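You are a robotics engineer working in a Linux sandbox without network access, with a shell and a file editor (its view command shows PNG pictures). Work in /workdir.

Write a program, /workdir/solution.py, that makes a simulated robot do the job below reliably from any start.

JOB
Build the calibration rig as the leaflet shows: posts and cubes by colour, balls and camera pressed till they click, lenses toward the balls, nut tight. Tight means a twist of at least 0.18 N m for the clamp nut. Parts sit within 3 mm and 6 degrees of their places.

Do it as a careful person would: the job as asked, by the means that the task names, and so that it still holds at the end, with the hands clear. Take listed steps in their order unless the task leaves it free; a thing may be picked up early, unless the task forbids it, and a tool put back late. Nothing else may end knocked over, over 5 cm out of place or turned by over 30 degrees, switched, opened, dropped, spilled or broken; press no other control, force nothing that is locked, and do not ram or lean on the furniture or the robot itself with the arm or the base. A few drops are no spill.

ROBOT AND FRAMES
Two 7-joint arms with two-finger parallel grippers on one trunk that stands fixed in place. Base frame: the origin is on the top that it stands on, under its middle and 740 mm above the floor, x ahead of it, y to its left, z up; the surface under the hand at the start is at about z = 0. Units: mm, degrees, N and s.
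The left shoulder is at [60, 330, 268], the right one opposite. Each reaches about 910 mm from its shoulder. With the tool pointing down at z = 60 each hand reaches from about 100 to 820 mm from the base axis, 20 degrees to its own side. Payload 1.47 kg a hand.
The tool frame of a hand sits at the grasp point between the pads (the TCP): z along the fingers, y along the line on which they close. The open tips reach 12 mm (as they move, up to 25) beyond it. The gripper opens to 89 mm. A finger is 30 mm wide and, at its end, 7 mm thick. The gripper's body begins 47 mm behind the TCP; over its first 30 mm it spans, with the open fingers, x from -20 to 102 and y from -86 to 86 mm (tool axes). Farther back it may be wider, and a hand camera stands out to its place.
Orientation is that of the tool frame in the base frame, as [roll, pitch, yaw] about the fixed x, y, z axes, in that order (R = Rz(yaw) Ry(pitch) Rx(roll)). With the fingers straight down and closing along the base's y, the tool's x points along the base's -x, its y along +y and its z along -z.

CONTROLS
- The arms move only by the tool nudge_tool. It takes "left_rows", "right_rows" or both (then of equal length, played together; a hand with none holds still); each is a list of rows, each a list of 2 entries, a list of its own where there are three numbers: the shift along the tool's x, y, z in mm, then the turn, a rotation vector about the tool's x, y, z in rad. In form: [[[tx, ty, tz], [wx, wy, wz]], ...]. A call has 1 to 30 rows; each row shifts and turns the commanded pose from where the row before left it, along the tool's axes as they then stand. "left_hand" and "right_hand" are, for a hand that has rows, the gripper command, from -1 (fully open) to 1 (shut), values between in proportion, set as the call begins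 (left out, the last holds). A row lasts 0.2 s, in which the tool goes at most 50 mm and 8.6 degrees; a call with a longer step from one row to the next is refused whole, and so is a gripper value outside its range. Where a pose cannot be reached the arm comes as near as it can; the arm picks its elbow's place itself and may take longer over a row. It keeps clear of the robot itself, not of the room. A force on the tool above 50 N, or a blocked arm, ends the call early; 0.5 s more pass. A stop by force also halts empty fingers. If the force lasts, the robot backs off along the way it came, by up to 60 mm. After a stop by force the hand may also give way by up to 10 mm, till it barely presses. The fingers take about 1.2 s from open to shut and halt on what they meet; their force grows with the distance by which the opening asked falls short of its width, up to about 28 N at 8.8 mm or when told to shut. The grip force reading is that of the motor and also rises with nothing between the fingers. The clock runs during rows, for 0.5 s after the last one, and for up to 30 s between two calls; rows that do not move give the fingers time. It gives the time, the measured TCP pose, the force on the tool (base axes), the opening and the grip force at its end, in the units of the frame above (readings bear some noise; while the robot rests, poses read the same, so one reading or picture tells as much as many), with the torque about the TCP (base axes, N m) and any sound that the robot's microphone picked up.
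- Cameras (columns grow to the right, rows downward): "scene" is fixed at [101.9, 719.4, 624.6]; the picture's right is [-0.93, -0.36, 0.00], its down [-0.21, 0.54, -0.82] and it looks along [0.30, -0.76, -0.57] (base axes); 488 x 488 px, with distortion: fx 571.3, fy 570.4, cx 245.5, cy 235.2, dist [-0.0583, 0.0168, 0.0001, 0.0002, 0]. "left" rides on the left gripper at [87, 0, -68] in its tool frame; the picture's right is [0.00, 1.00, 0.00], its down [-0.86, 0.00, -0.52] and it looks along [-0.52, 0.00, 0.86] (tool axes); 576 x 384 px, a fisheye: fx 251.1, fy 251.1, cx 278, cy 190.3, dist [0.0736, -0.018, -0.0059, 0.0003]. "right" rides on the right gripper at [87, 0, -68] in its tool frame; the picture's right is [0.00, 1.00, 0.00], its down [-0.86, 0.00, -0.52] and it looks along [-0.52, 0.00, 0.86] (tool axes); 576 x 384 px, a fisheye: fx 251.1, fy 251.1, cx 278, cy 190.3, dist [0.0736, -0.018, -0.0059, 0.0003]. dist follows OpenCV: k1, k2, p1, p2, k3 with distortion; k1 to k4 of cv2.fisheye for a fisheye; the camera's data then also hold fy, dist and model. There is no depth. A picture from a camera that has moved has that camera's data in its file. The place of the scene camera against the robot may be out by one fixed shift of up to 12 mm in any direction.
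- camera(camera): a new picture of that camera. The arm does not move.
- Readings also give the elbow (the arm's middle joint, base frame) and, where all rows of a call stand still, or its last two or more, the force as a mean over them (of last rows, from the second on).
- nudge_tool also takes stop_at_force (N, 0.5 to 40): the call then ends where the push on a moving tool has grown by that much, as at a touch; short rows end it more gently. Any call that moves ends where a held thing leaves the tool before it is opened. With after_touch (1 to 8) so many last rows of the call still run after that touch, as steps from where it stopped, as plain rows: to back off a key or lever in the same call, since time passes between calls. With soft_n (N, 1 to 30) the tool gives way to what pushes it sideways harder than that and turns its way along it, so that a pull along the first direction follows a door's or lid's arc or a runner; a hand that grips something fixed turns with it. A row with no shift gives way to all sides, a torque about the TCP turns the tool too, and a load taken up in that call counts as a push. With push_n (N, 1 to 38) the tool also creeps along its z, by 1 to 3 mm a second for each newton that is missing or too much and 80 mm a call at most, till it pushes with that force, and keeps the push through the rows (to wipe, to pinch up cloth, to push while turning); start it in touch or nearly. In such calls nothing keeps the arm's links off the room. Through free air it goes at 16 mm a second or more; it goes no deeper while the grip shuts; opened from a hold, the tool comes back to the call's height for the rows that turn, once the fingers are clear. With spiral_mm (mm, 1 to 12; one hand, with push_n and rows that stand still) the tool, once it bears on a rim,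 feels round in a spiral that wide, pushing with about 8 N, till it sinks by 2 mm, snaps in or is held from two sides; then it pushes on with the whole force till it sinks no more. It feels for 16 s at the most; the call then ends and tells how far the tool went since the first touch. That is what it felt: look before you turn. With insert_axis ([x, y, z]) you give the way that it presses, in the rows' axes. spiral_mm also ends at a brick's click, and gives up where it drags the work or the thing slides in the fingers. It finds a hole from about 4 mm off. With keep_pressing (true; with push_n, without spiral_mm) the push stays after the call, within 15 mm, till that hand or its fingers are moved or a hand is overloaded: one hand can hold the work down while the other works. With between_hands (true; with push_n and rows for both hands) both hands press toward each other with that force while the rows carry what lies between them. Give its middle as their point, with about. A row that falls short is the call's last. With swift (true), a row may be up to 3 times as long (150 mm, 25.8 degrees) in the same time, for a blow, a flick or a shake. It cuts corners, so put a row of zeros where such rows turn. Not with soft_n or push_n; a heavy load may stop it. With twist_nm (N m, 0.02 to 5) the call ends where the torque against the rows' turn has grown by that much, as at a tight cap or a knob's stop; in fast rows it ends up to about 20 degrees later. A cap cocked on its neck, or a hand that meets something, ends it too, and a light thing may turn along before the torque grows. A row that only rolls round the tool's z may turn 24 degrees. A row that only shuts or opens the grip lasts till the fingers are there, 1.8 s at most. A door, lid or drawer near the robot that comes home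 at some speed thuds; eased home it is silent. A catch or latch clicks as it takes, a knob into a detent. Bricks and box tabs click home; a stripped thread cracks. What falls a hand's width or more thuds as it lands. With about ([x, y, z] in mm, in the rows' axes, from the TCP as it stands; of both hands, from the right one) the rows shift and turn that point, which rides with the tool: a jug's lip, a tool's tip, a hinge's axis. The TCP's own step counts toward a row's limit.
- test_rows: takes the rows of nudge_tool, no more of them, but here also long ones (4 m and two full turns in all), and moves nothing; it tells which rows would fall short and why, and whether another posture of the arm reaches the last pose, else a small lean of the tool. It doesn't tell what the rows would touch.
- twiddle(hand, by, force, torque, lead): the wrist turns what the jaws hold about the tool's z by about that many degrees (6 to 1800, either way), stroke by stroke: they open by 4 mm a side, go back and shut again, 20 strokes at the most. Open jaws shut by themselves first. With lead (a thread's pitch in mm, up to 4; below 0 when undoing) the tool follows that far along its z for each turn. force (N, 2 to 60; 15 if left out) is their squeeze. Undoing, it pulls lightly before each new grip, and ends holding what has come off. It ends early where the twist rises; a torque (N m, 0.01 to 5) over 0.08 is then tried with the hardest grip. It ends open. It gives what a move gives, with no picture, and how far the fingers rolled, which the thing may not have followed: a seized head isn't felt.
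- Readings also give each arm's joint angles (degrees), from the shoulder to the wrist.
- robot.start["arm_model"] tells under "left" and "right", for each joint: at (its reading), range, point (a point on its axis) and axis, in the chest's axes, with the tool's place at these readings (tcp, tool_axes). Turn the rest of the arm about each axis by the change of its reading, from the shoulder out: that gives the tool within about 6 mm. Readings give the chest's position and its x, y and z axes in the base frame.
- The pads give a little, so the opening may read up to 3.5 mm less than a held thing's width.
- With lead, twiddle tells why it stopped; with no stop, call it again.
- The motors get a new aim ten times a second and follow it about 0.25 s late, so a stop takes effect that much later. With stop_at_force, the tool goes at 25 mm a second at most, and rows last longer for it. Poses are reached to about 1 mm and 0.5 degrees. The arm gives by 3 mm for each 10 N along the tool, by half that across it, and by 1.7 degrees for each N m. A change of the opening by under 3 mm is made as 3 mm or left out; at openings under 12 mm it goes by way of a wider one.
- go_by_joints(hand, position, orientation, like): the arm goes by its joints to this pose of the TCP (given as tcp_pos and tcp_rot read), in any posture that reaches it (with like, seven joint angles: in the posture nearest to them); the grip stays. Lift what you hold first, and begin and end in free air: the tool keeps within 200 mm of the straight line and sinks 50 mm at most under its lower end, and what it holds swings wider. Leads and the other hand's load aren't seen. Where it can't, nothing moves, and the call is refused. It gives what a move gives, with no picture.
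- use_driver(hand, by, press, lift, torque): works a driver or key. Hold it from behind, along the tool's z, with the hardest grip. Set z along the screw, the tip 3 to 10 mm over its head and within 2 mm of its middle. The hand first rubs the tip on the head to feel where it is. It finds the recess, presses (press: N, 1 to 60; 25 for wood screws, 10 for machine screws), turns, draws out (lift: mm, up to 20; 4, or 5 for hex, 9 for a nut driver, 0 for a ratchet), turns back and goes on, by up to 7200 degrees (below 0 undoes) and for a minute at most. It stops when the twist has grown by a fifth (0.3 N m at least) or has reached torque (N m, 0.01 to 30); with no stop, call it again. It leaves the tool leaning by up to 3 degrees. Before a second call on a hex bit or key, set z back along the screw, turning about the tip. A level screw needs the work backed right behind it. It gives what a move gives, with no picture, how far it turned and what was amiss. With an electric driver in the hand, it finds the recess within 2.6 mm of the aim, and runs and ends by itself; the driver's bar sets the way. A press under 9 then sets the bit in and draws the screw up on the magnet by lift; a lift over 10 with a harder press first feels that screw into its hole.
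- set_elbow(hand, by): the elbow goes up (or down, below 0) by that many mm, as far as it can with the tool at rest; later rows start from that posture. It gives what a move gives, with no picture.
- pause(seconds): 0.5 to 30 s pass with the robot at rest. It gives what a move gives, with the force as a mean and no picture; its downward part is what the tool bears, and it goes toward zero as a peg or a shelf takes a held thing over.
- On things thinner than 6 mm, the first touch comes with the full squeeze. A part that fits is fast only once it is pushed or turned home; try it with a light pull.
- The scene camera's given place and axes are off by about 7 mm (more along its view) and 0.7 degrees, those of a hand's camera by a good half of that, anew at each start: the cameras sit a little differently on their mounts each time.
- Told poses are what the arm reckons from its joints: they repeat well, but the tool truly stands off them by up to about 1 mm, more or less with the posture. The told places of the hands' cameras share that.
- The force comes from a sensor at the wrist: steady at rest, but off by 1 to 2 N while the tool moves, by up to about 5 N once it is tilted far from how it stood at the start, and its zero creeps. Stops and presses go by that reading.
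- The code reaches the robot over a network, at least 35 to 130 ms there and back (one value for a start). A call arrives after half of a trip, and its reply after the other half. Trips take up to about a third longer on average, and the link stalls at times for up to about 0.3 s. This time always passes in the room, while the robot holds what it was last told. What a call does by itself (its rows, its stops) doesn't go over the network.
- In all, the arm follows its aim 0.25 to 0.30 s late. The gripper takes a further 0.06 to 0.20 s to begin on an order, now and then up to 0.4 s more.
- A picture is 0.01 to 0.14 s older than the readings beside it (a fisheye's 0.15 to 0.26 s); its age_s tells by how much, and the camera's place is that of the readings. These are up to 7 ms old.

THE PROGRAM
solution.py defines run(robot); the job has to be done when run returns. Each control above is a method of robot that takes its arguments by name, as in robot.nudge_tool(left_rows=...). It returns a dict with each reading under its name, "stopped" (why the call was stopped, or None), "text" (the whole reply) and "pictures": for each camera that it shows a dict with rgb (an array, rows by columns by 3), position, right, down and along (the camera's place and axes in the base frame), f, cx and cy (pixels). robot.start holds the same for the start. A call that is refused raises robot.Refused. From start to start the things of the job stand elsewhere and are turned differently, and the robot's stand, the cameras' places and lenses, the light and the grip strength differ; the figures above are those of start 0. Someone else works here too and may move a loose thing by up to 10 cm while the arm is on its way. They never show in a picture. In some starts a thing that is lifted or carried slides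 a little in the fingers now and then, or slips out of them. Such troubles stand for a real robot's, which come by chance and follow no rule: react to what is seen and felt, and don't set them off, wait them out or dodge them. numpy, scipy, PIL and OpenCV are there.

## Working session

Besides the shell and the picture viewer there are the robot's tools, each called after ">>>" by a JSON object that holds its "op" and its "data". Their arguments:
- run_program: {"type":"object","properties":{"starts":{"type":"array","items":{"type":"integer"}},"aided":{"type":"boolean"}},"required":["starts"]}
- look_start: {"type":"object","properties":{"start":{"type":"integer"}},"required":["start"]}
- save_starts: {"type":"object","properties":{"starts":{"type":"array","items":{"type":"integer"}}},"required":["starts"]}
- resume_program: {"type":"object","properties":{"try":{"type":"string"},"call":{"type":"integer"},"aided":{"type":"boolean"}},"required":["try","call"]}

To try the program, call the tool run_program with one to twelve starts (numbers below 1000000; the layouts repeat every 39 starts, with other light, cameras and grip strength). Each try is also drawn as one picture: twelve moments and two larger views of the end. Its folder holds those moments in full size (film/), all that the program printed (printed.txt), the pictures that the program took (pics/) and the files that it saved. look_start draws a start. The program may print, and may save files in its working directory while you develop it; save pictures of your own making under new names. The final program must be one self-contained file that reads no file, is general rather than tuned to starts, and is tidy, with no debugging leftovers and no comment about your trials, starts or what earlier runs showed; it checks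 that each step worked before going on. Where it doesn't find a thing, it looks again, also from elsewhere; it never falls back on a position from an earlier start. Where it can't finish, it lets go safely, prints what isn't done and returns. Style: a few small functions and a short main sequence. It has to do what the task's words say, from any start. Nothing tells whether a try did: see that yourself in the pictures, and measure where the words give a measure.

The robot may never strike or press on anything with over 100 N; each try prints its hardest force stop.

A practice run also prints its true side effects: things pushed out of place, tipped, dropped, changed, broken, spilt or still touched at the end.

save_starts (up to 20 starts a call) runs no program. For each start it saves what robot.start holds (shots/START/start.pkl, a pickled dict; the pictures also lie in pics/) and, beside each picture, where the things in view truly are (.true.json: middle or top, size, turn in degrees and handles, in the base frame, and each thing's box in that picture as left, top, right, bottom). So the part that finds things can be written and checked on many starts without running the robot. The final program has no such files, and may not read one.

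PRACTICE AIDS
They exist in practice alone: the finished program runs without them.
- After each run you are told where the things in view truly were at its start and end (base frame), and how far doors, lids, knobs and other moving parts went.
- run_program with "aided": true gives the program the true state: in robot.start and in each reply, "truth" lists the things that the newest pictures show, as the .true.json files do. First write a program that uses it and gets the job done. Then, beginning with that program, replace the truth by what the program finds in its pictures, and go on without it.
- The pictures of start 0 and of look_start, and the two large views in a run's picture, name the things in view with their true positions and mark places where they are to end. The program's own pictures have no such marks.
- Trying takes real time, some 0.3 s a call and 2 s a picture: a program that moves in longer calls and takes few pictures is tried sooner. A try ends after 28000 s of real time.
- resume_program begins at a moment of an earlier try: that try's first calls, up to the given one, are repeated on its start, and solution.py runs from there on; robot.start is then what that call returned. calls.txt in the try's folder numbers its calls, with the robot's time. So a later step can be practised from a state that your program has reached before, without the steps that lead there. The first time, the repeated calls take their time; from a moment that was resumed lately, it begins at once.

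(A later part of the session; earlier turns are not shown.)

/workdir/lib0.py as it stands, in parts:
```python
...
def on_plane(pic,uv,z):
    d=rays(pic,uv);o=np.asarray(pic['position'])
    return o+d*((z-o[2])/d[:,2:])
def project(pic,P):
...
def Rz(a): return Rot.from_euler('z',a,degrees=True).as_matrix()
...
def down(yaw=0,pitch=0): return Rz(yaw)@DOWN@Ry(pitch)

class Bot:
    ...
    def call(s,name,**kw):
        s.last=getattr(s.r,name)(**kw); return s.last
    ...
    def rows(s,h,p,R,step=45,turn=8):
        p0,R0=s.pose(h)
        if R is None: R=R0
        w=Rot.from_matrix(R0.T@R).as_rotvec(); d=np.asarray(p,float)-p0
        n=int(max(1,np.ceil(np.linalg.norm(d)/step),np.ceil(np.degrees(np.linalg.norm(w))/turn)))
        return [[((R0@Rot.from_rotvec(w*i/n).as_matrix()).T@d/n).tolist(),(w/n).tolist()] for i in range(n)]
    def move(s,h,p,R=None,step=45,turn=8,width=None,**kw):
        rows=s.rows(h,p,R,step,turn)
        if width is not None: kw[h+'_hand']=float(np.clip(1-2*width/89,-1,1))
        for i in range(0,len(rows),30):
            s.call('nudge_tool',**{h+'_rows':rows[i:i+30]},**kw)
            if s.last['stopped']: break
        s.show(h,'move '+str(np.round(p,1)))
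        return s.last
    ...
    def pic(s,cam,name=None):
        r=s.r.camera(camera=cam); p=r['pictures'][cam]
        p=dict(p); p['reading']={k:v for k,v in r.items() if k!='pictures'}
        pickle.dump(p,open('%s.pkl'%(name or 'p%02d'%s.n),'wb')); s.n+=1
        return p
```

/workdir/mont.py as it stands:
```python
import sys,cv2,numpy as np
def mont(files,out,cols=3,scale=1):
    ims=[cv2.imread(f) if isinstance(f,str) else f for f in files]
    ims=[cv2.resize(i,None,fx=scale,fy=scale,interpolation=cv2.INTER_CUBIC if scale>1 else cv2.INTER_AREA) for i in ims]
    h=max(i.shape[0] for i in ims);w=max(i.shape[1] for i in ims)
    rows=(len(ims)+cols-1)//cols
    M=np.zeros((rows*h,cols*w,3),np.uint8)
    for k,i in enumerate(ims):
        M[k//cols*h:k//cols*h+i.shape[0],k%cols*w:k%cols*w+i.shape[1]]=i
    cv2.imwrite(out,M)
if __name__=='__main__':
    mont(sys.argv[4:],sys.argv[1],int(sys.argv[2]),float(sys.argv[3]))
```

View /workdir/tmp/a.png

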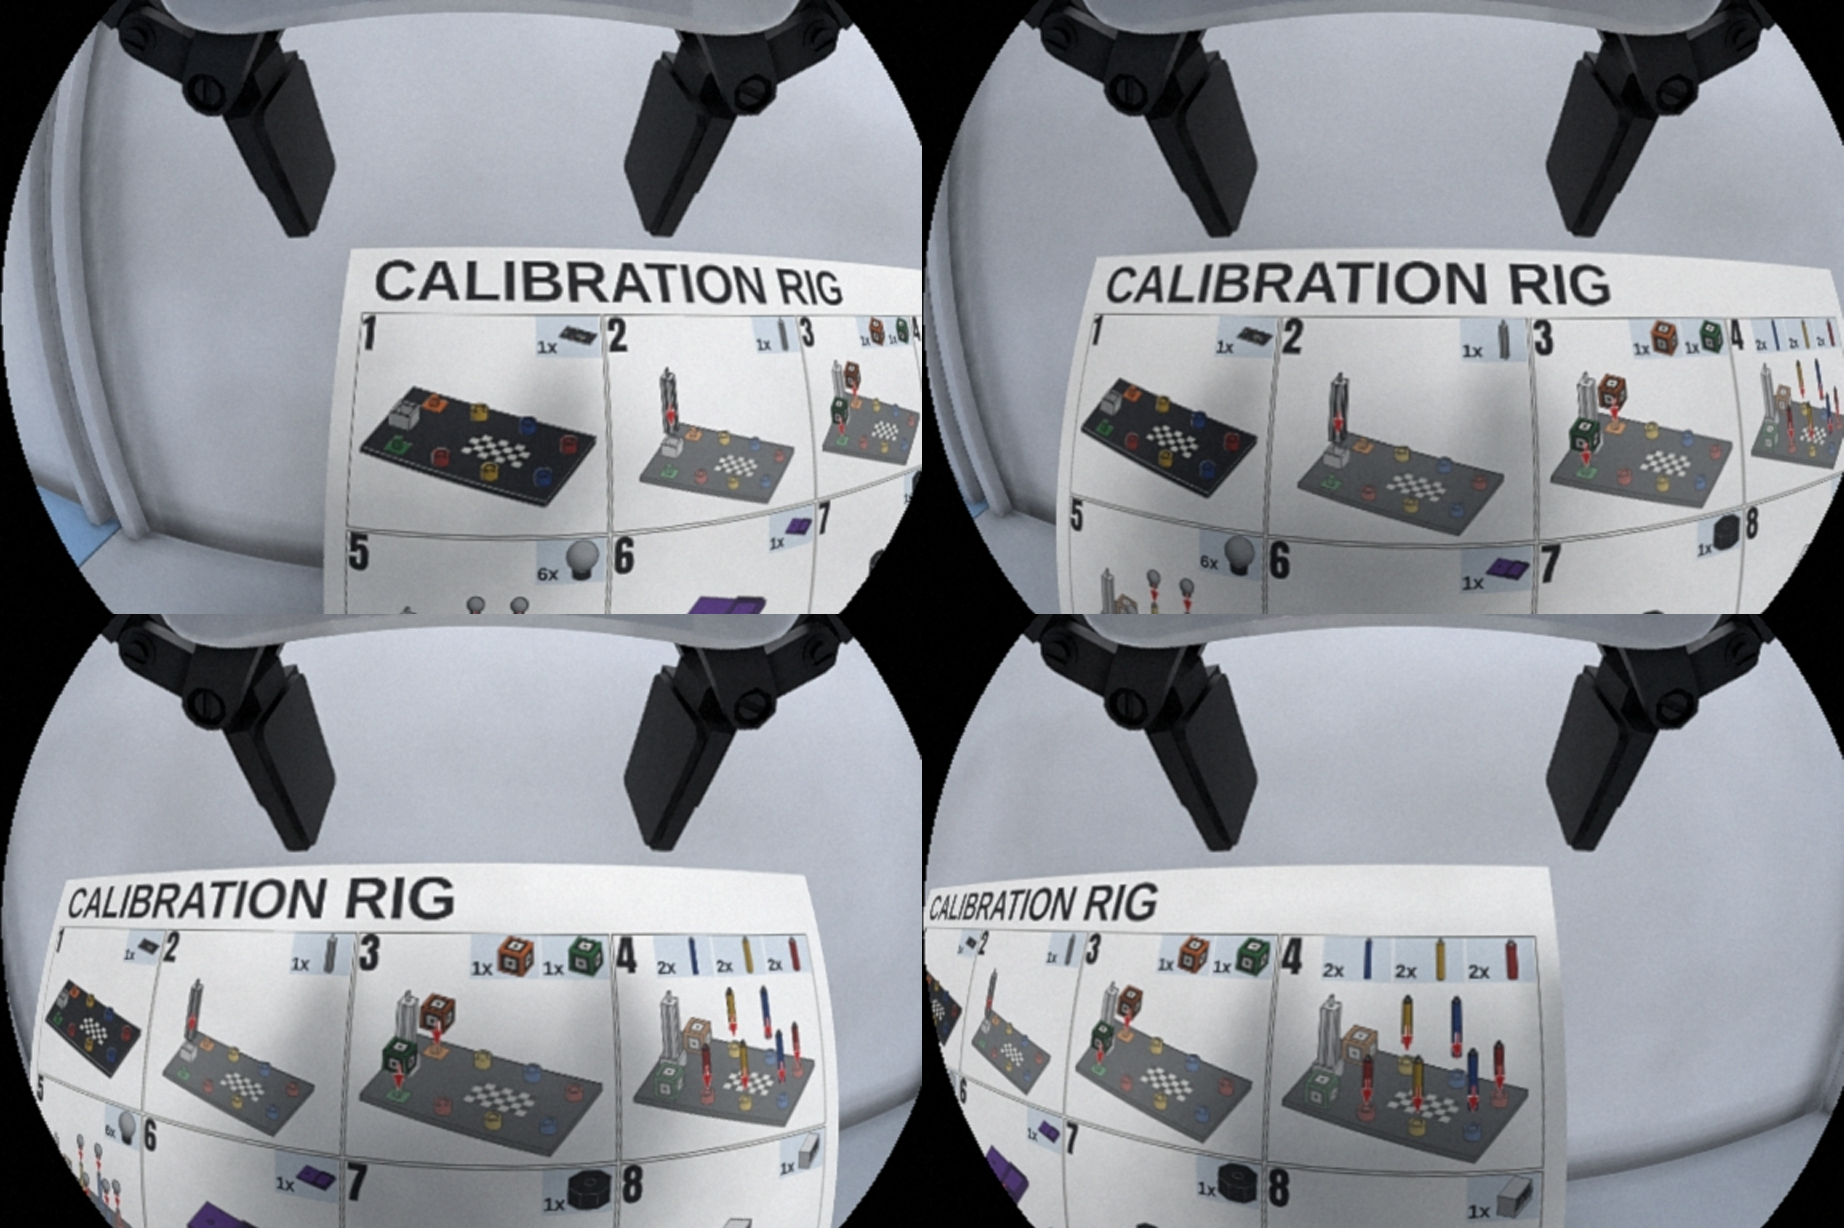

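View /workdir/tmp/b.png

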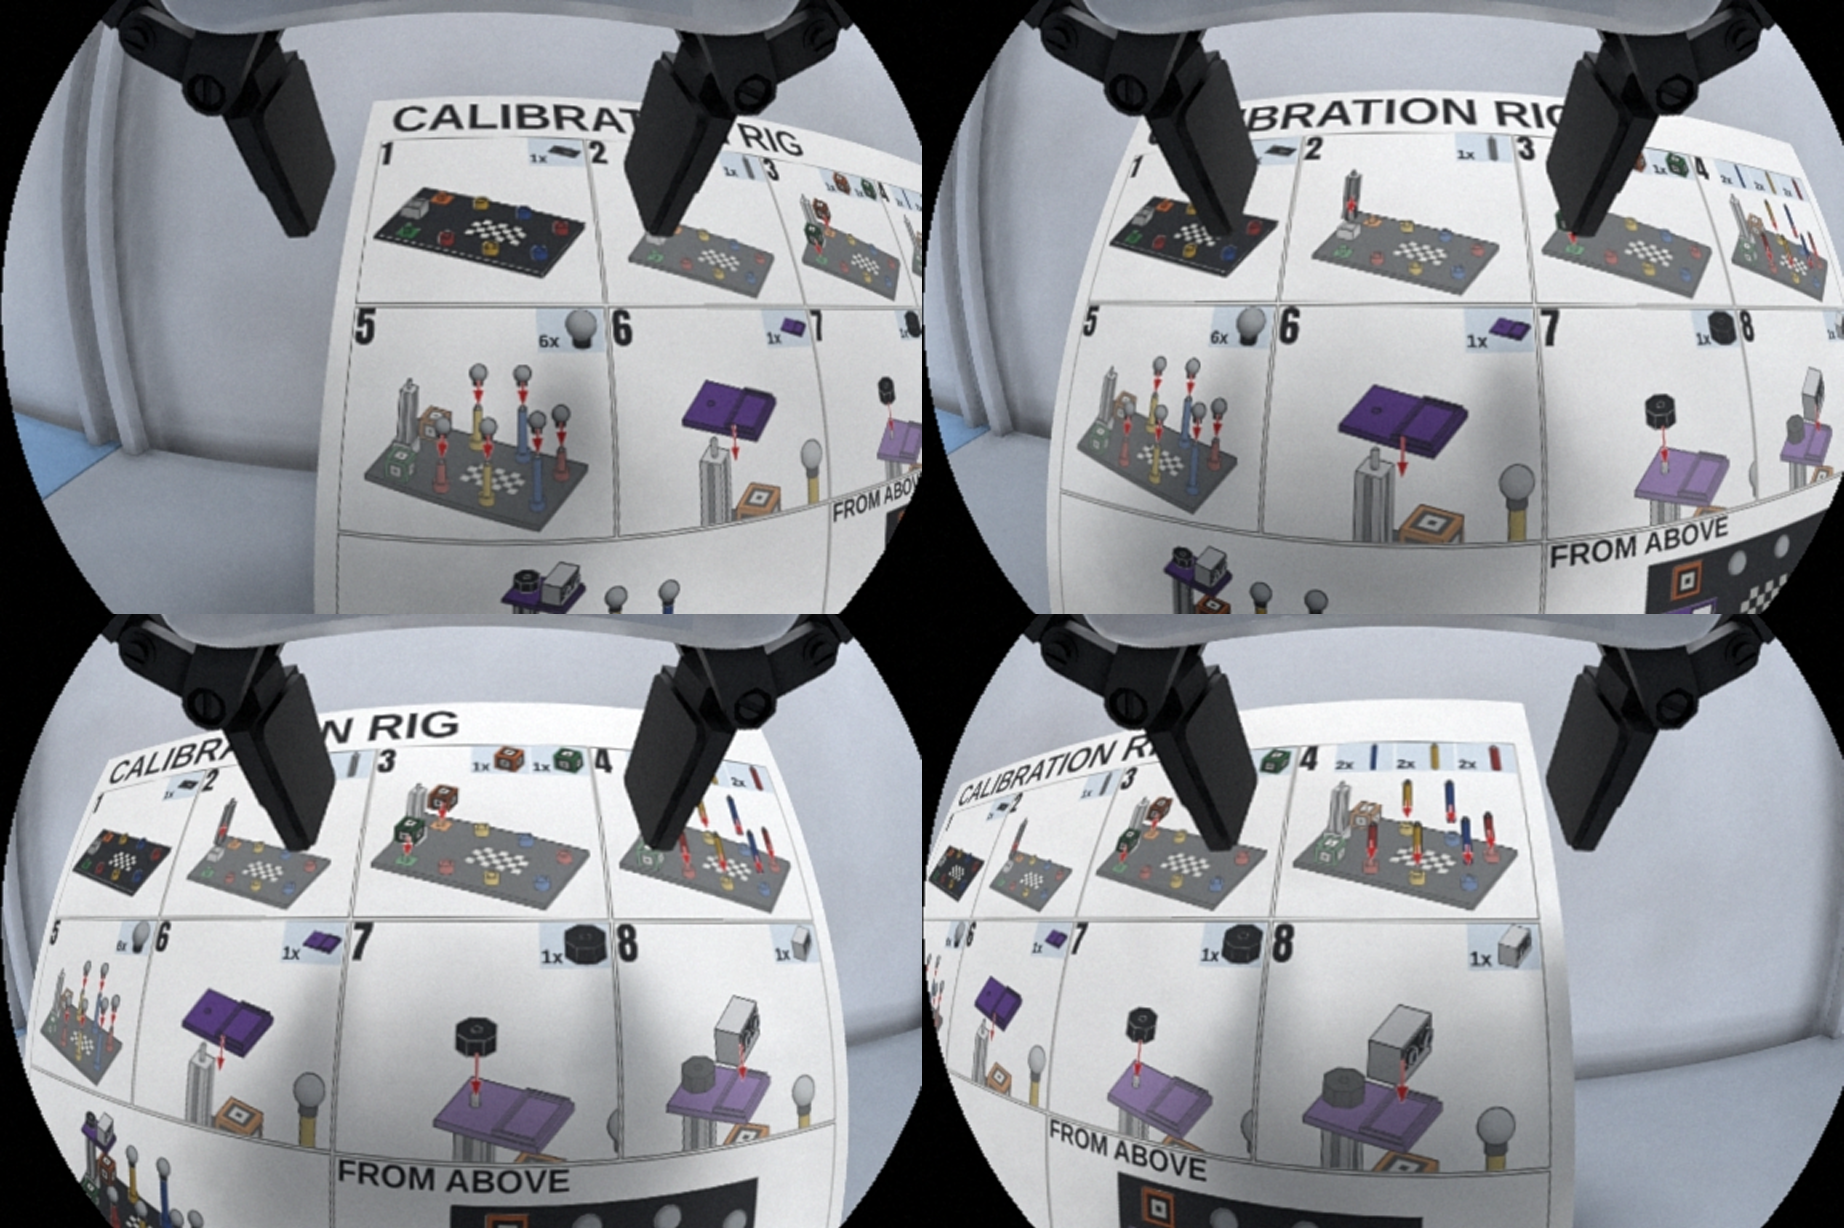

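View /workdir/tmp/c.png

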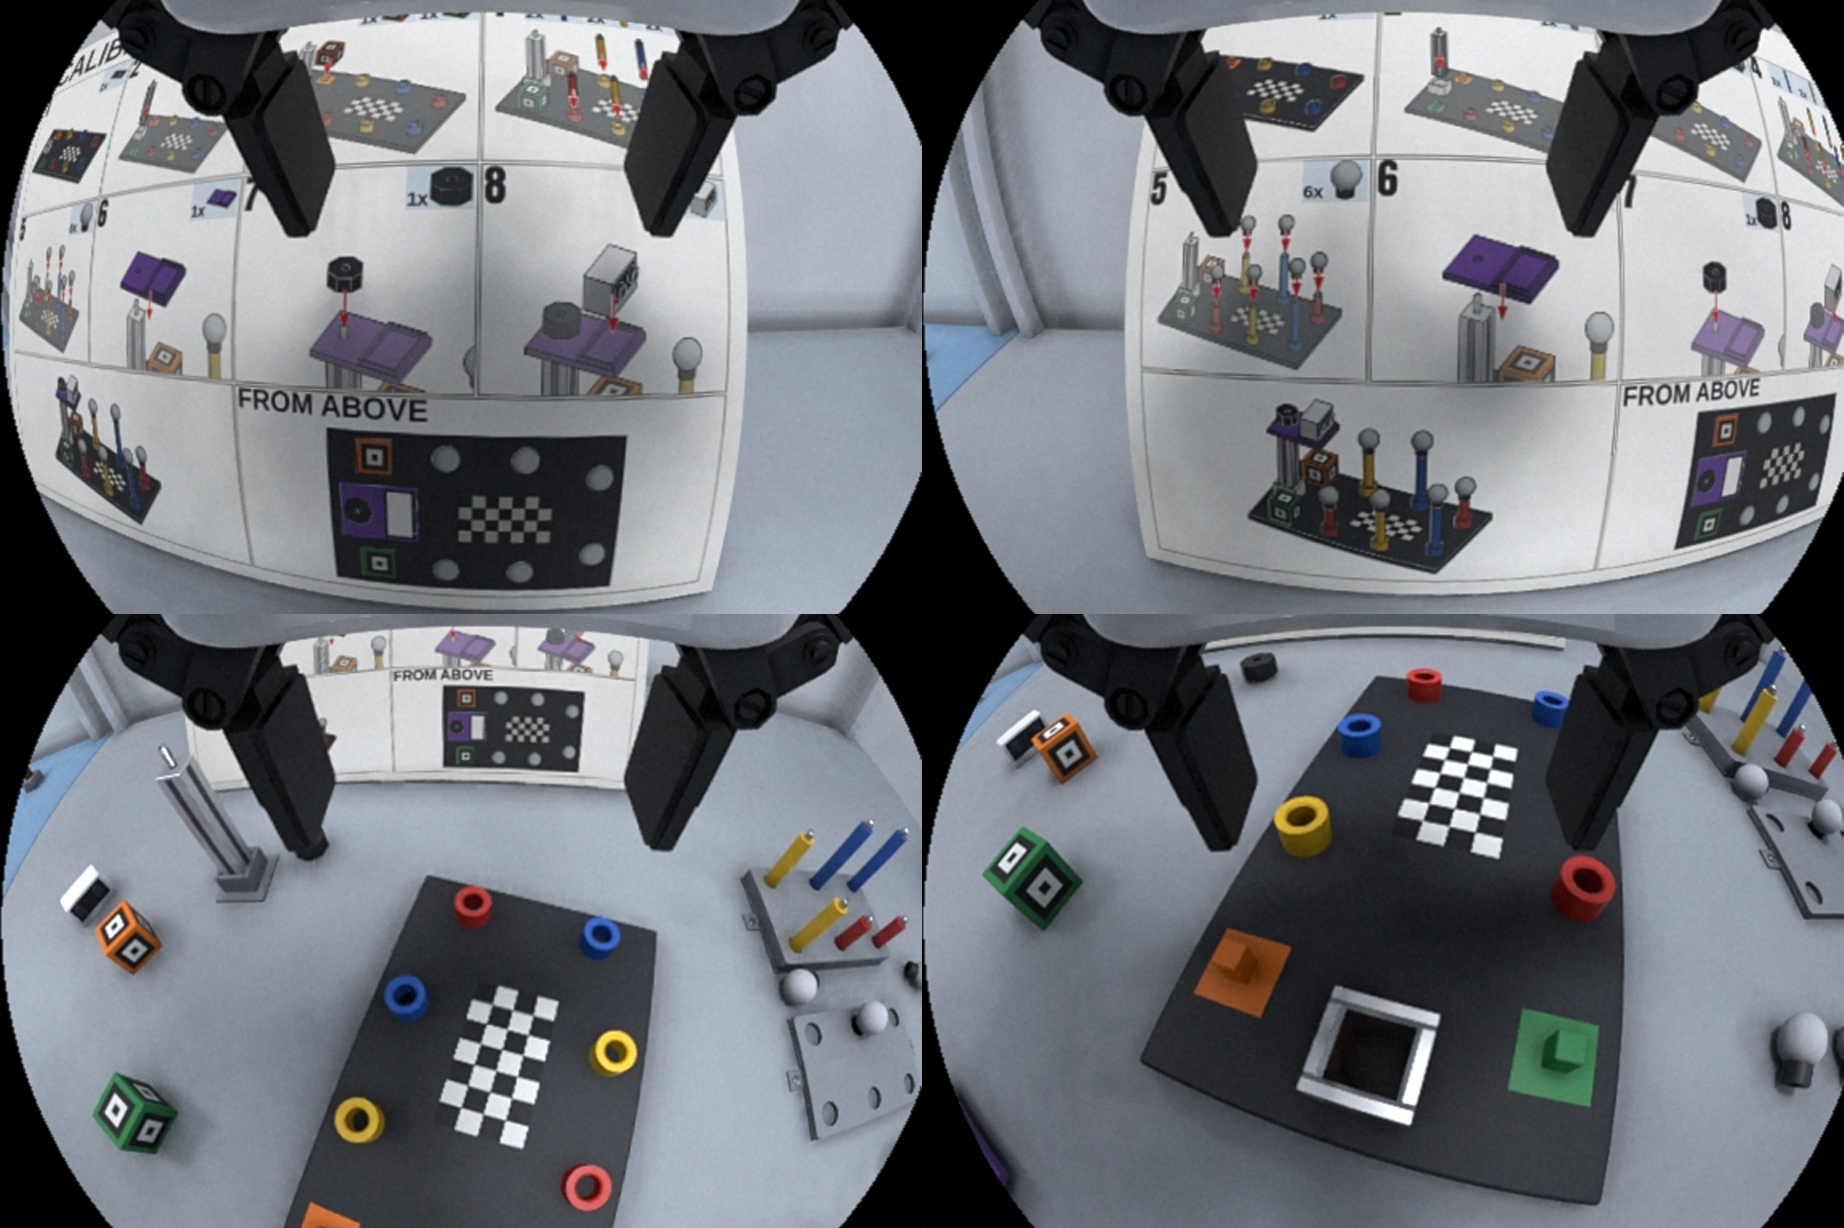

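View /workdir/tmp/d.png

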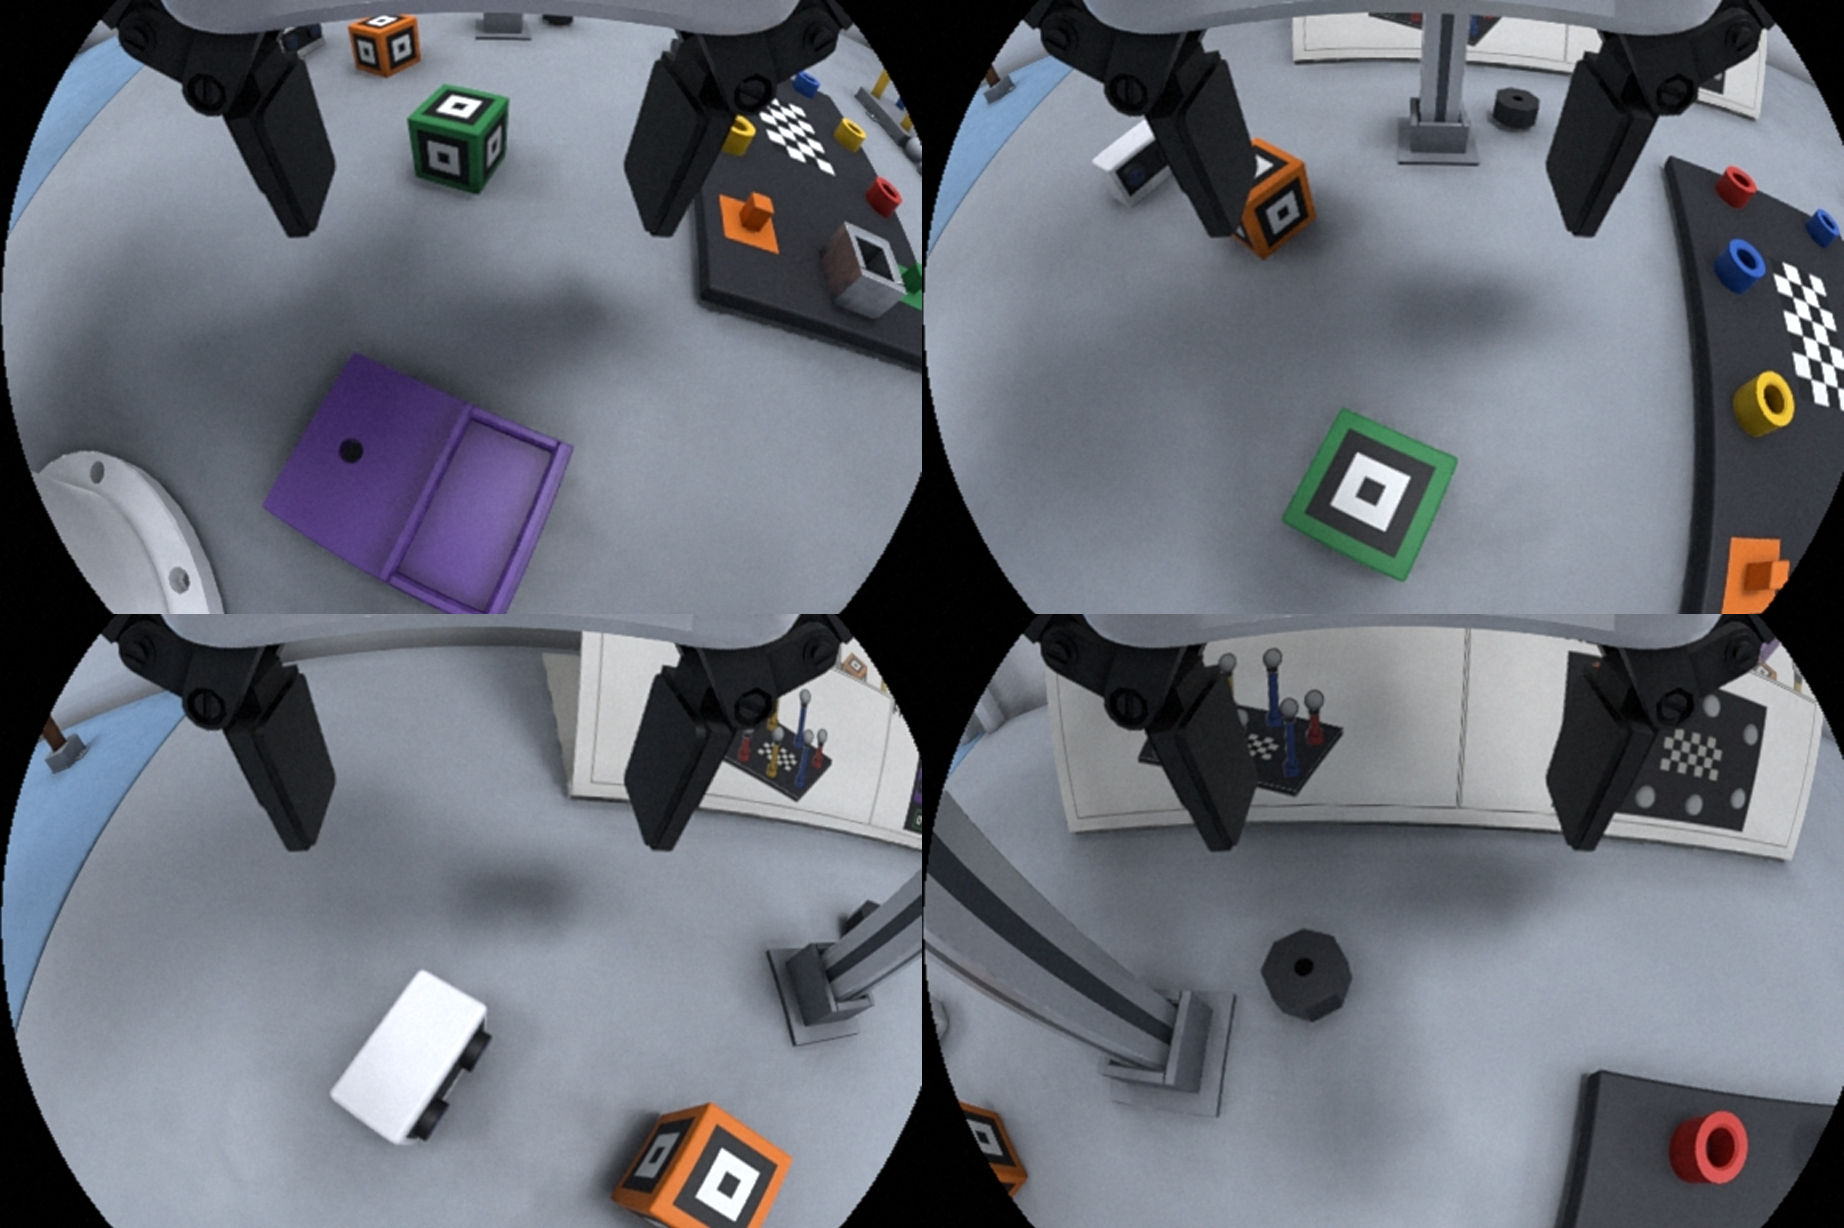

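```bash
cd /workdir; python3 - <<'E'
exec(open('/workdir/lib0.py').read())
np.set_printoptions(precision=3,suppress=True,linewidth=150)
for s in (0,1):
  d=pickle.load(open(f'/workdir/shots/{s}/start.pkl','rb'))
  for h in ('left','right'):
    m=d['arm_model'][h]
    R=np.eye(3);t=np.zeros(3);o=[]
    for i in range(7):
        a=np.array(m['axis'][i]);a/=np.linalg.norm(a);p=np.array(m['point'][i])
        o.append(str(np.round(R@p+t,1))+str(np.round(R@a,2)))
        Q=Rot.from_rotvec(a*np.radians(-m['at'][i])).as_matrix()
        t=R@(p-Q@p)+t;R=R@Q
    print(h,*o,R@np.array(m['tcp'])+t,(R@np.array(m['tool_axes']).T).round(2).tolist())
for s in range(0,39):
  d=pickle.load(open(f'/workdir/shots/{s}/start.pkl','rb'))
  p=d['pictures']
  print(s,*[str([int(v) for v in d[k]]).replace(' ','') for k in ('left_tcp_pos','left_joint angles','right_tcp_pos','right_joint angles')],p['scene']['position'].astype(int),p['left']['f'],p['left']['rgb'].shape[:2])
E
cat > e2.py <<'E'
def cam_to(b,h,c,R):
    b.move(h,np.array(c,float)-R@np.array([87,0,-68.]),R)
def shot(b,h):
    b.call('pause',seconds=0.6); b.pic(h)
def run(robot):
    b=Bot(robot)
    for h,sg in (('left',1),('right',-1)):
        b.move(h,[340,-10,200],down(0)); shot(b,h)
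        for yaw in (60,120,180,240):
            b.move(h,[340,-10,200],down(sg*yaw)); shot(b,h)
        b.move(h,[250,-10,130],down(sg*180)); shot(b,h)
        b.move(h,[250,-110,160],down(sg*180)); shot(b,h)
        b.move(h,[250,90,160],down(sg*180)); shot(b,h)
        b.move(h,[300,0,140],down(sg*90,25)); shot(b,h)
        b.move(h,[300,0,90],down(sg*90)); shot(b,h)
        b.move(h,[300,0,200],down(sg*90))
        if h=='left': b.move(h,[350,450,300],down(sg*90))
    b.move(h,[420,-290,130],down(-90)); shot(b,h)
    b.move(h,[420,-350,130],down(-90)); shot(b,h)
    b.move(h,[420,-290,130],down(-180)); shot(b,h)
    b.move(h,[300,-290,130],down(-90))
    b.move(h,[300,-290,60],down(-90)); shot(b,h)
    b.move(h,[300,-350,60],down(-90)); shot(b,h)
    b.move(h,[330,-440,60],down(-90)); shot(b,h)
    b.move(h,[330,-440,150],down(-90))
    b.move(h,[330,-330,150],down(-180))
    for x in (300,270,240,210,180,150):
      for pit in (0,30,-30):
        r=robot.test_rows(right_rows=b.rows(h,[x,-330,25],down(-180,pit),500,90))
        print(x,pit,{k:v for k,v in r.items() if k!='pictures'})
E
cat lib0.py e2.py > solution.py
```

```text
left [ 60. 330.   0.][ 0.  0. -1.] [ 60. 330.   0.][-0.  1.  0.] [ 60.1 330.  293.1][-0.  0. -1.] [112.5 330.  293. ][ 0.  1. -0.] [ 35.  329.9 635.5][-0.  0. -1.] [ 35.  329.9 635.5][-0.  1.  0.] [-41.  330.  732.5][-0.  0. -1.] [-40.952 329.929 882.343] [[-1.0, 0.0, 0.0], [-0.0, -1.0, -0.0], [0.0, -0.0, 1.0]]
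right [  60. -330.    0.][0. 0. 1.] [  60. -330.    0.][0. 1. 0.] [  60.  -330.   293.1][ 0. -0.  1.] [ 112.5 -330.1  293. ][-0.  1. -0.] [  35.1 -330.   635.5][ 0. -0.  1.] [  35.1 -330.   635.5][-0.  1. -0.] [ -40.9 -330.   732.5][0. 0. 1.] [ -40.877 -329.99   882.317] [[-1.0, 0.0, 0.0], [-0.0, -1.0, 0.0], [0.0, 0.0, 1.0]]
left [ 60. 330.   0.][ 0.  0. -1.] [ 60. 330.   0.][0. 1. 0.] [ 60. 330. 293.][-0. -0. -1.] [112.6 330.  293. ][-0.  1. -0.] [ 35.1 330.  635.5][-0. -0. -1.] [ 35.1 330.  635.5][-0.  1. -0.] [-40.9 330.  732.4][-0. -0. -1.] [-40.922 330.052 882.19 ] [[-1.0, 0.0, 0.0], [-0.0, -1.0, 0.0], [0.0, 0.0, 1.0]]
right [  60. -330.    0.][0. 0. 1.] [  60. -330.    0.][0. 1. 0.] [  60. -330.  293.][-0. -0.  1.] [ 112.5 -330.   293. ][0. 1. 0.] [  34.9 -330.1  635.4][-0. -0.  1.] [  34.9 -330.1  635.4][ 0.  1. -0.] [ -41.1 -330.   732.4][-0. -0.  1.] [ -41.059 -330.014  882.201] [[-1.0, -0.0, -0.0], [0.0, -1.0, -0.0], [-0.0, -0.0, 1.0]]
0 [387,55,295] [32,-10,6,116,1,73,-141] [439,-466,263] [-74,-22,47,125,17,70,145] [101 719 624] 251.1 (384, 576)
1 [383,77,286] [46,-13,-7,121,-1,71,-140] [548,-353,267] [100,-34,-85,105,-34,79,-157] [-114 1047  953] 251.1 (384, 576)
2 [431,167,306] [69,-19,-39,118,-12,76,-145] [364,-142,308] [56,-25,-20,126,-8,77,-140] [ -41  167 1054] 251.1 (384, 576)
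3 [527,13,295] [12,18,26,83,-8,79,-140] [389,-365,316] [-56,-38,36,128,21,84,151] [ 43  63 986] 251.1 (384, 576)
4 [376,107,321] [50,-18,-12,119,-4,78,-141] [392,-245,335] [74,-40,-41,123,-25,89,-139] [-142 -404  901] 251.1 (384, 576)
5 [388,46,310] [32,-8,7,112,1,75,-140] [360,-291,336] [70,-50,-38,127,-29,95,-139] [ 41 788 772] 251.1 (384, 576)
6 [462,-10,287] [24,9,17,95,-2,74,-137] [361,-289,323] [69,-50,-39,130,-29,93,-139] [ -14  -65 1025] 251.1 (384, 576)
7 [462,-16,282] [25,10,17,95,-3,74,-136] [360,-529,333] [-54,-24,16,122,6,81,139] [ -36   62 1027] 251.1 (384, 576)
8 [402,514,348] [-66,-20,30,114,10,83,141] [390,34,298] [42,2,5,102,0,75,-132] [-429 -313  627] 251.1 (384, 576)
9 [383,83,327] [42,-14,-4,115,-1,78,-141] [483,-401,292] [-58,-13,44,116,9,73,162] [ 75 729 608] 251.1 (384, 576)
10 [347,180,348] [52,-31,-17,124,-9,86,-142] [369,-130,314] [63,-24,-25,124,-10,78,-137] [-234 -373  774] 251.1 (384, 576)
11 [460,-47,250] [31,15,13,94,-3,70,-134] [452,-454,242] [-72,-19,50,126,15,66,149] [158 651 629] 251.1 (384, 576)
12 [457,65,263] [26,0,7,110,0,69,-146] [371,-277,321] [71,-48,-40,129,-28,91,-139] [-147 -410  816] 251.1 (384, 576)
13 [381,86,305] [48,-14,-9,119,-2,75,-140] [386,-255,342] [74,-42,-41,122,-26,91,-139] [241 831 685] 251.1 (384, 576)
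14 [352,171,327] [61,-32,-24,126,-13,83,-138] [402,-227,273] [76,-37,-47,130,-27,78,-138] [-307 -354  814] 251.1 (384, 576)
15 [461,35,346] [27,4,8,92,0,83,-143] [352,-299,325] [69,-53,-38,130,-30,95,-139] [-187 -491  870] 251.1 (384, 576)
16 [382,80,314] [36,-13,0,117,0,76,-142] [384,-257,298] [73,-44,-43,130,-29,85,-138] [ -20 -395  935] 251.1 (384, 576)
17 [462,6,297] [27,7,11,96,-1,76,-140] [323,-471,253] [-56,-38,23,143,14,73,137] [-279  224  663] 251.1 (384, 576)
18 [377,105,342] [43,-17,-7,116,-2,81,-142] [379,-264,337] [73,-44,-40,124,-27,91,-139] [ 53 859 621] 251.1 (384, 576)
19 [356,162,332] [53,-28,-18,125,-8,82,-141] [354,-166,340] [62,-31,-24,124,-12,84,-137] [-266 -411  827] 251.1 (384, 576)
20 [447,118,278] [40,-7,-11,116,-1,70,-150] [394,-242,300] [75,-40,-44,128,-27,84,-138] [  71  -51 1025] 251.1 (384, 576)
21 [459,57,264] [26,1,8,109,0,69,-145] [464,-343,247] [74,-35,-63,125,-32,75,-154] [ 26 694 600] 251.1 (384, 576)
22 [388,-54,300] [39,5,11,99,-1,75,-129] [389,-537,348] [-57,-18,20,114,6,82,141] [-119  -33 1047] 251.1 (384, 576)
23 [387,-57,318] [44,5,5,95,0,79,-129] [457,-460,343] [-67,-16,41,110,11,82,151] [131 800 636] 251.1 (384, 576)
24 [389,-43,321] [43,3,5,97,0,79,-131] [378,-527,349] [-59,-21,22,116,8,83,140] [ -84 -676  838] 251.1 (384, 576)
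25 [397,236,269] [80,-42,-49,131,-31,80,-134] [389,-43,296] [36,-8,4,114,0,73,-139] [141 924 711] 251.1 (384, 576)
26 [463,-12,283] [30,10,11,95,-1,74,-138] [422,-491,287] [-73,-22,42,122,15,74,142] [ -52 1022  652] 251.1 (384, 576)
27 [443,132,250] [40,-8,-12,122,-1,66,-151] [540,-364,277] [-102,-24,85,107,25,76,156] [ 71 835 674] 251.1 (384, 576)
28 [443,129,287] [51,-9,-21,116,-3,72,-149] [392,-243,318] [74,-40,-43,125,-26,86,-139] [-181 -438  809] 251.1 (384, 576)
29 [472,266,292] [82,-29,-60,117,-25,78,-149] [665,-330,216] [-40,41,60,80,-36,78,-159] [  68   64 1172] 251.1 (384, 576)
30 [442,136,261] [40,-9,-12,121,-2,67,-151] [380,-264,313] [72,-45,-41,128,-28,88,-138] [-15 686 600] 251.1 (384, 576)
31 [461,-19,344] [26,11,17,84,-3,84,-136] [435,-398,259] [-58,-25,41,129,17,70,154] [ -424 -1344  1025] 251.1 (384, 576)
32 [382,80,336] [42,-13,-3,113,0,80,-141] [367,-281,310] [71,-49,-41,131,-30,90,-138] [-114 -538  818] 251.1 (384, 576)
33 [381,262,301] [34,-31,-17,132,-9,77,-158] [378,-102,297] [48,-17,-11,122,-3,74,-141] [-134 -282  873] 251.1 (384, 576)
34 [373,117,343] [60,-21,-21,117,-7,82,-138] [411,-211,290] [78,-34,-47,126,-24,79,-138] [ 57 817 772] 251.1 (384, 576)
35 [388,-52,306] [44,4,5,98,0,76,-130] [396,-504,296] [-63,-23,30,125,11,75,141] [ -10 -980  468] 251.1 (384, 576)
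36 [460,44,249] [27,3,8,109,0,67,-144] [491,-387,259] [-84,-23,67,119,23,72,153] [-50 969 870] 251.1 (384, 576)
37 [452,97,271] [27,-4,3,114,0,69,-149] [381,-261,301] [73,-45,-42,130,-29,86,-138] [ -61  -23 1014] 251.1 (384, 576)
38 [462,-4,296] [30,8,10,94,-1,76,-139] [421,-483,282] [-66,-21,37,124,13,73,144] [  -67 -1054   912] 251.1 (384, 576)
```

>>> {"op": "run_program", "data": {"starts": [0]}}

```text
start 0: the program ran to its end; ended at 101 s after 102 calls; force stops 0; side effects: none; picture: runs/005_start0/film.png
truly, at the start (base frame, mm): rig base middle [300.0, -13.0, 17.0], turned -16.0 degrees; red post middle [392.0, -342.0, 29.0], turned -90.0 degrees; yellow post middle [392.0, -238.0, 39.0], turned -90.0 degrees; blue post middle [448.0, -290.0, 49.0], turned -90.0 degrees; red post middle [392.0, -290.0, 29.0], turned -90.0 degrees; blue post middle [448.0, -342.0, 49.0], turned -90.0 degrees; yellow post middle [448.0, -238.0, 39.0], turned -90.0 degrees; green tag cube middle [274.0, 199.0, 17.0], turned -115.0 degrees; orange tag cube middle [396.0, 254.0, 17.0], turned -39.0 degrees; camera mast middle [460.0, 170.0, 66.0], turned -90.0 degrees; camera bracket middle [127.0, 208.0, 9.0], turned -114.0 degrees; marker ball middle [186.0, -163.0, 11.0], turned 66.0 degrees; marker ball middle [177.0, -215.0, 11.0], turned 77.0 degrees; marker ball middle [216.0, -321.0, 11.0], turned 2.0 degrees; marker ball middle [362.0, -236.0, 11.0], turned -21.0 degrees; marker ball middle [328.0, -290.0, 19.0], turned -90.0 degrees
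truly, at the end (base frame, mm): rig base middle [300.0, -13.0, 17.0], turned -16.0 degrees; red post middle [392.0, -342.0, 29.0], turned -90.0 degrees; yellow post middle [392.0, -238.0, 39.0], turned -90.0 degrees; blue post middle [448.0, -290.0, 49.0], turned -90.0 degrees; red post middle [392.0, -290.0, 29.0], turned -90.0 degrees; blue post middle [448.0, -342.0, 49.0], turned -90.0 degrees; yellow post middle [448.0, -238.0, 39.0], turned -90.0 degrees; green tag cube middle [274.0, 199.0, 17.0], turned -115.0 degrees; orange tag cube middle [396.0, 254.0, 17.0], turned -39.0 degrees; camera mast middle [460.0, 170.0, 66.0], turned -90.0 degrees; camera bracket middle [127.0, 208.0, 9.0], turned -114.0 degrees; marker ball middle [186.0, -163.0, 11.0], turned 66.0 degrees; marker ball middle [177.0, -215.0, 11.0], turned 77.0 degrees; marker ball middle [216.0, -321.0, 11.0], turned 2.0 degrees; marker ball middle [362.0, -236.0, 11.0], turned -21.0 degrees; marker ball middle [328.0, -290.0, 19.0], turned -90.0 degrees
posture reaches the last pose from here; it does with the tool turned by [0.0, 30.0, 0.0] degrees about the base axes)', 'right hand would fall short': 'row 1 (row 1: joint 2, 4 at its end (1 is at the shoulder); short by 97.0 mm and 17.0 degrees; no clear posture reaches the last pose from here; it does with the tool turned by [0.0, 30.0, 0.0] degrees about the base axes)'}
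210 -30 {'stopped': None, 'text': 'every row is in reach', 'every row is in reach': ''}
180 0 {'stopped': None, 'text': 'right hand would fall short: row 1 (row 1: joint 2, 4 at its end (1 is at the shoulder); short by 59.0 mm and 0.0 degrees; no clear posture reaches the last pose from here; it does with the tool turned by [-11.0, 11.0, 0.0] degrees about the base axes)', 'right hand would fall short': 'row 1 (row 1: joint 2, 4 at its end (1 is at the shoulder); short by 59.0 mm and 0.0 degrees; no clear posture reaches the last pose from here; it does with the tool turned by [-11.0, 11.0, 0.0] degrees about the base axes)'}
180 30 {'stopped': None, 'text': 'right hand would fall short: row 1 (row 1: joint 4 at its end (1 is at the shoulder); short by 119.0 mm and 18.0 degrees; no clear posture reaches the last pose from here)', 'right hand would fall short': 'row 1 (row 1: joint 4 at its end (1 is at the shoulder); short by 119.0 mm and 18.0 degrees; no clear posture reaches the last pose from here)'}
180 -30 {'stopped': None, 'text': 'every row is in reach', 'every row is in reach': ''}
150 0 {'stopped': None, 'text': 'right hand would fall short: row 1 (row 1: joint 2, 4 at its end (1 is at the shoulder); short by 85.0 mm and 0.0 degrees; no clear posture reaches the last pose from here; it does with the tool turned by [0.0, 30.0, 0.0] degrees about the base axes)', 'right hand would fall short': 'row 1 (row 1: joint 2, 4 at its end (1 is at the shoulder); short by 85.0 mm and 0.0 degrees; no clear posture reaches the last pose from here; it does with the tool turned by [0.0, 30.0, 0.0] degrees about the base axes)'}
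150 30 {'stopped': None, 'text': 'right hand would fall short: row 1 (row 1: joint 4 at its end (1 is at the shoulder); short by 138.0 mm and 19.0 degrees; no clear posture reaches the last pose from here)', 'right hand would fall short': 'row 1 (row 1: joint 4 at its end (1 is at the shoulder); short by 138.0 mm and 19.0 degrees; no clear posture reaches the last pose from here)'}
150 -30 {'stopped': None, 'text': 'every row is in reach', 'every row is in reach': ''}
```

```bash
cd /workdir; grep -v "^move" runs/005_start0/printed.txt | cut -c1-150 | head -9; grep ^move runs/005_start0/printed.txt | cut -c1-80 | head -12; python3 - <<'E'
exec(open('/workdir/lib0.py').read())
from mont import mont
P=[pickle.load(open(f'runs/005_start0/p{i:02d}.pkl','rb')) for i in range(26)]
def im(p): return np.ascontiguousarray(np.clip(p['rgb'][::-1,::-1,::-1]*1.3,0,255).astype(np.uint8))
mont([im(P[i]) for i in (20,22,23,25)],'tmp/a.png',2,1.6)
def rect(p,z=10,s=2):
    X,Y=np.meshgrid(np.arange(-150,150,1/s),np.arange(100,-100,-1/s))
    W=np.stack([X,Y,np.full_like(X,z)],-1)@Rz(-16).T+[300,-13,0]
    uv=project(p,W).astype(np.float32)
    return cv2.remap(np.ascontiguousarray(p['rgb'][...,::-1]),uv[...,0],uv[...,1],cv2.INTER_CUBIC)
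mont([rect(P[i]) for i in (0,2,3,5,9,15)],'tmp/b.png',3,1)
E
```

```text
300 0 {'stopped': None, 'text': 'every row is in reach', 'every row is in reach': ''}
300 30 {'stopped': None, 'text': 'right hand would fall short: row 1 (row 1: joint 4 at its end (1 is at the shoulder); short by 51.0 mm and 12.0 degr
300 -30 {'stopped': None, 'text': 'every row is in reach', 'every row is in reach': ''}
270 0 {'stopped': None, 'text': 'every row is in reach', 'every row is in reach': ''}
270 30 {'stopped': None, 'text': 'right hand would fall short: row 1 (row 1: joint 4 at its end (1 is at the shoulder); short by 69.0 mm and 16.0 degr
270 -30 {'stopped': None, 'text': 'every row is in reach', 'every row is in reach': ''}
240 0 {'stopped': None, 'text': "right hand would fall short: row 1 (row 1: the arm would meet the robot's body; short by 8.0 mm and 0.0 degrees; anot
240 30 {'stopped': None, 'text': 'right hand would fall short: row 1 (row 1: joint 4 at its end (1 is at the shoulder); short by 83.0 mm and 16.0 degr
240 -30 {'stopped': None, 'text': 'every row is in reach', 'every row is in reach': ''}
move [340 -10 200] t 1.2 [339.5, -10.4, 200.6] [179.9, 0.0, -179.9] F [0.2, -0.4
move [340 -10 200] t 4.7 [339.7, -10.3, 200.4] [180.0, 0.0, -120.2] F [0.0, 0.0,
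move [340 -10 200] t 8.2 [339.9, -10.1, 198.9] [179.9, 0.1, -60.0] F [0.1, -0.1,
move [340 -10 200] t 11.6 [340.3, -9.9, 199.7] [179.9, 0.1, 0.3] F [-0.1, -0.1, 
move [340 -10 200] t 15.1 [340.2, -10.0, 199.9] [179.9, 0.1, 59.9] F [0.0, -0.3,
move [250 -10 130] t 18.5 [249.8, -9.8, 130.2] [-180.0, -0.4, -0.1] F [0.3, -0.2
move [ 250 -110  160] t 21.0 [250.5, -110.6, 159.0] [-179.6, 0.3, 0.1] F [0.1, 0
move [250  90 160] t 23.9 [249.8, 90.3, 159.6] [179.8, 0.0, 0.0] F [-0.1, -0.1, 
move [300   0 140] t 28.1 [299.4, -0.5, 140.3] [-179.7, -25.3, -90.4] F [-0.7, -
move [300   0  90] t 30.8 [300.4, 0.4, 89.6] [179.9, 0.1, -90.2] F [0.1, 0.3, 0.
move [300   0 200] t 33.2 [300.5, -0.7, 200.5] [180.0, -0.1, -90.1] F [-0.1, -0.
move [350 450 300] t 36.9 [349.2, 448.7, 302.1] [179.8, 0.1, -89.9] F [-0.1, 0.0
```

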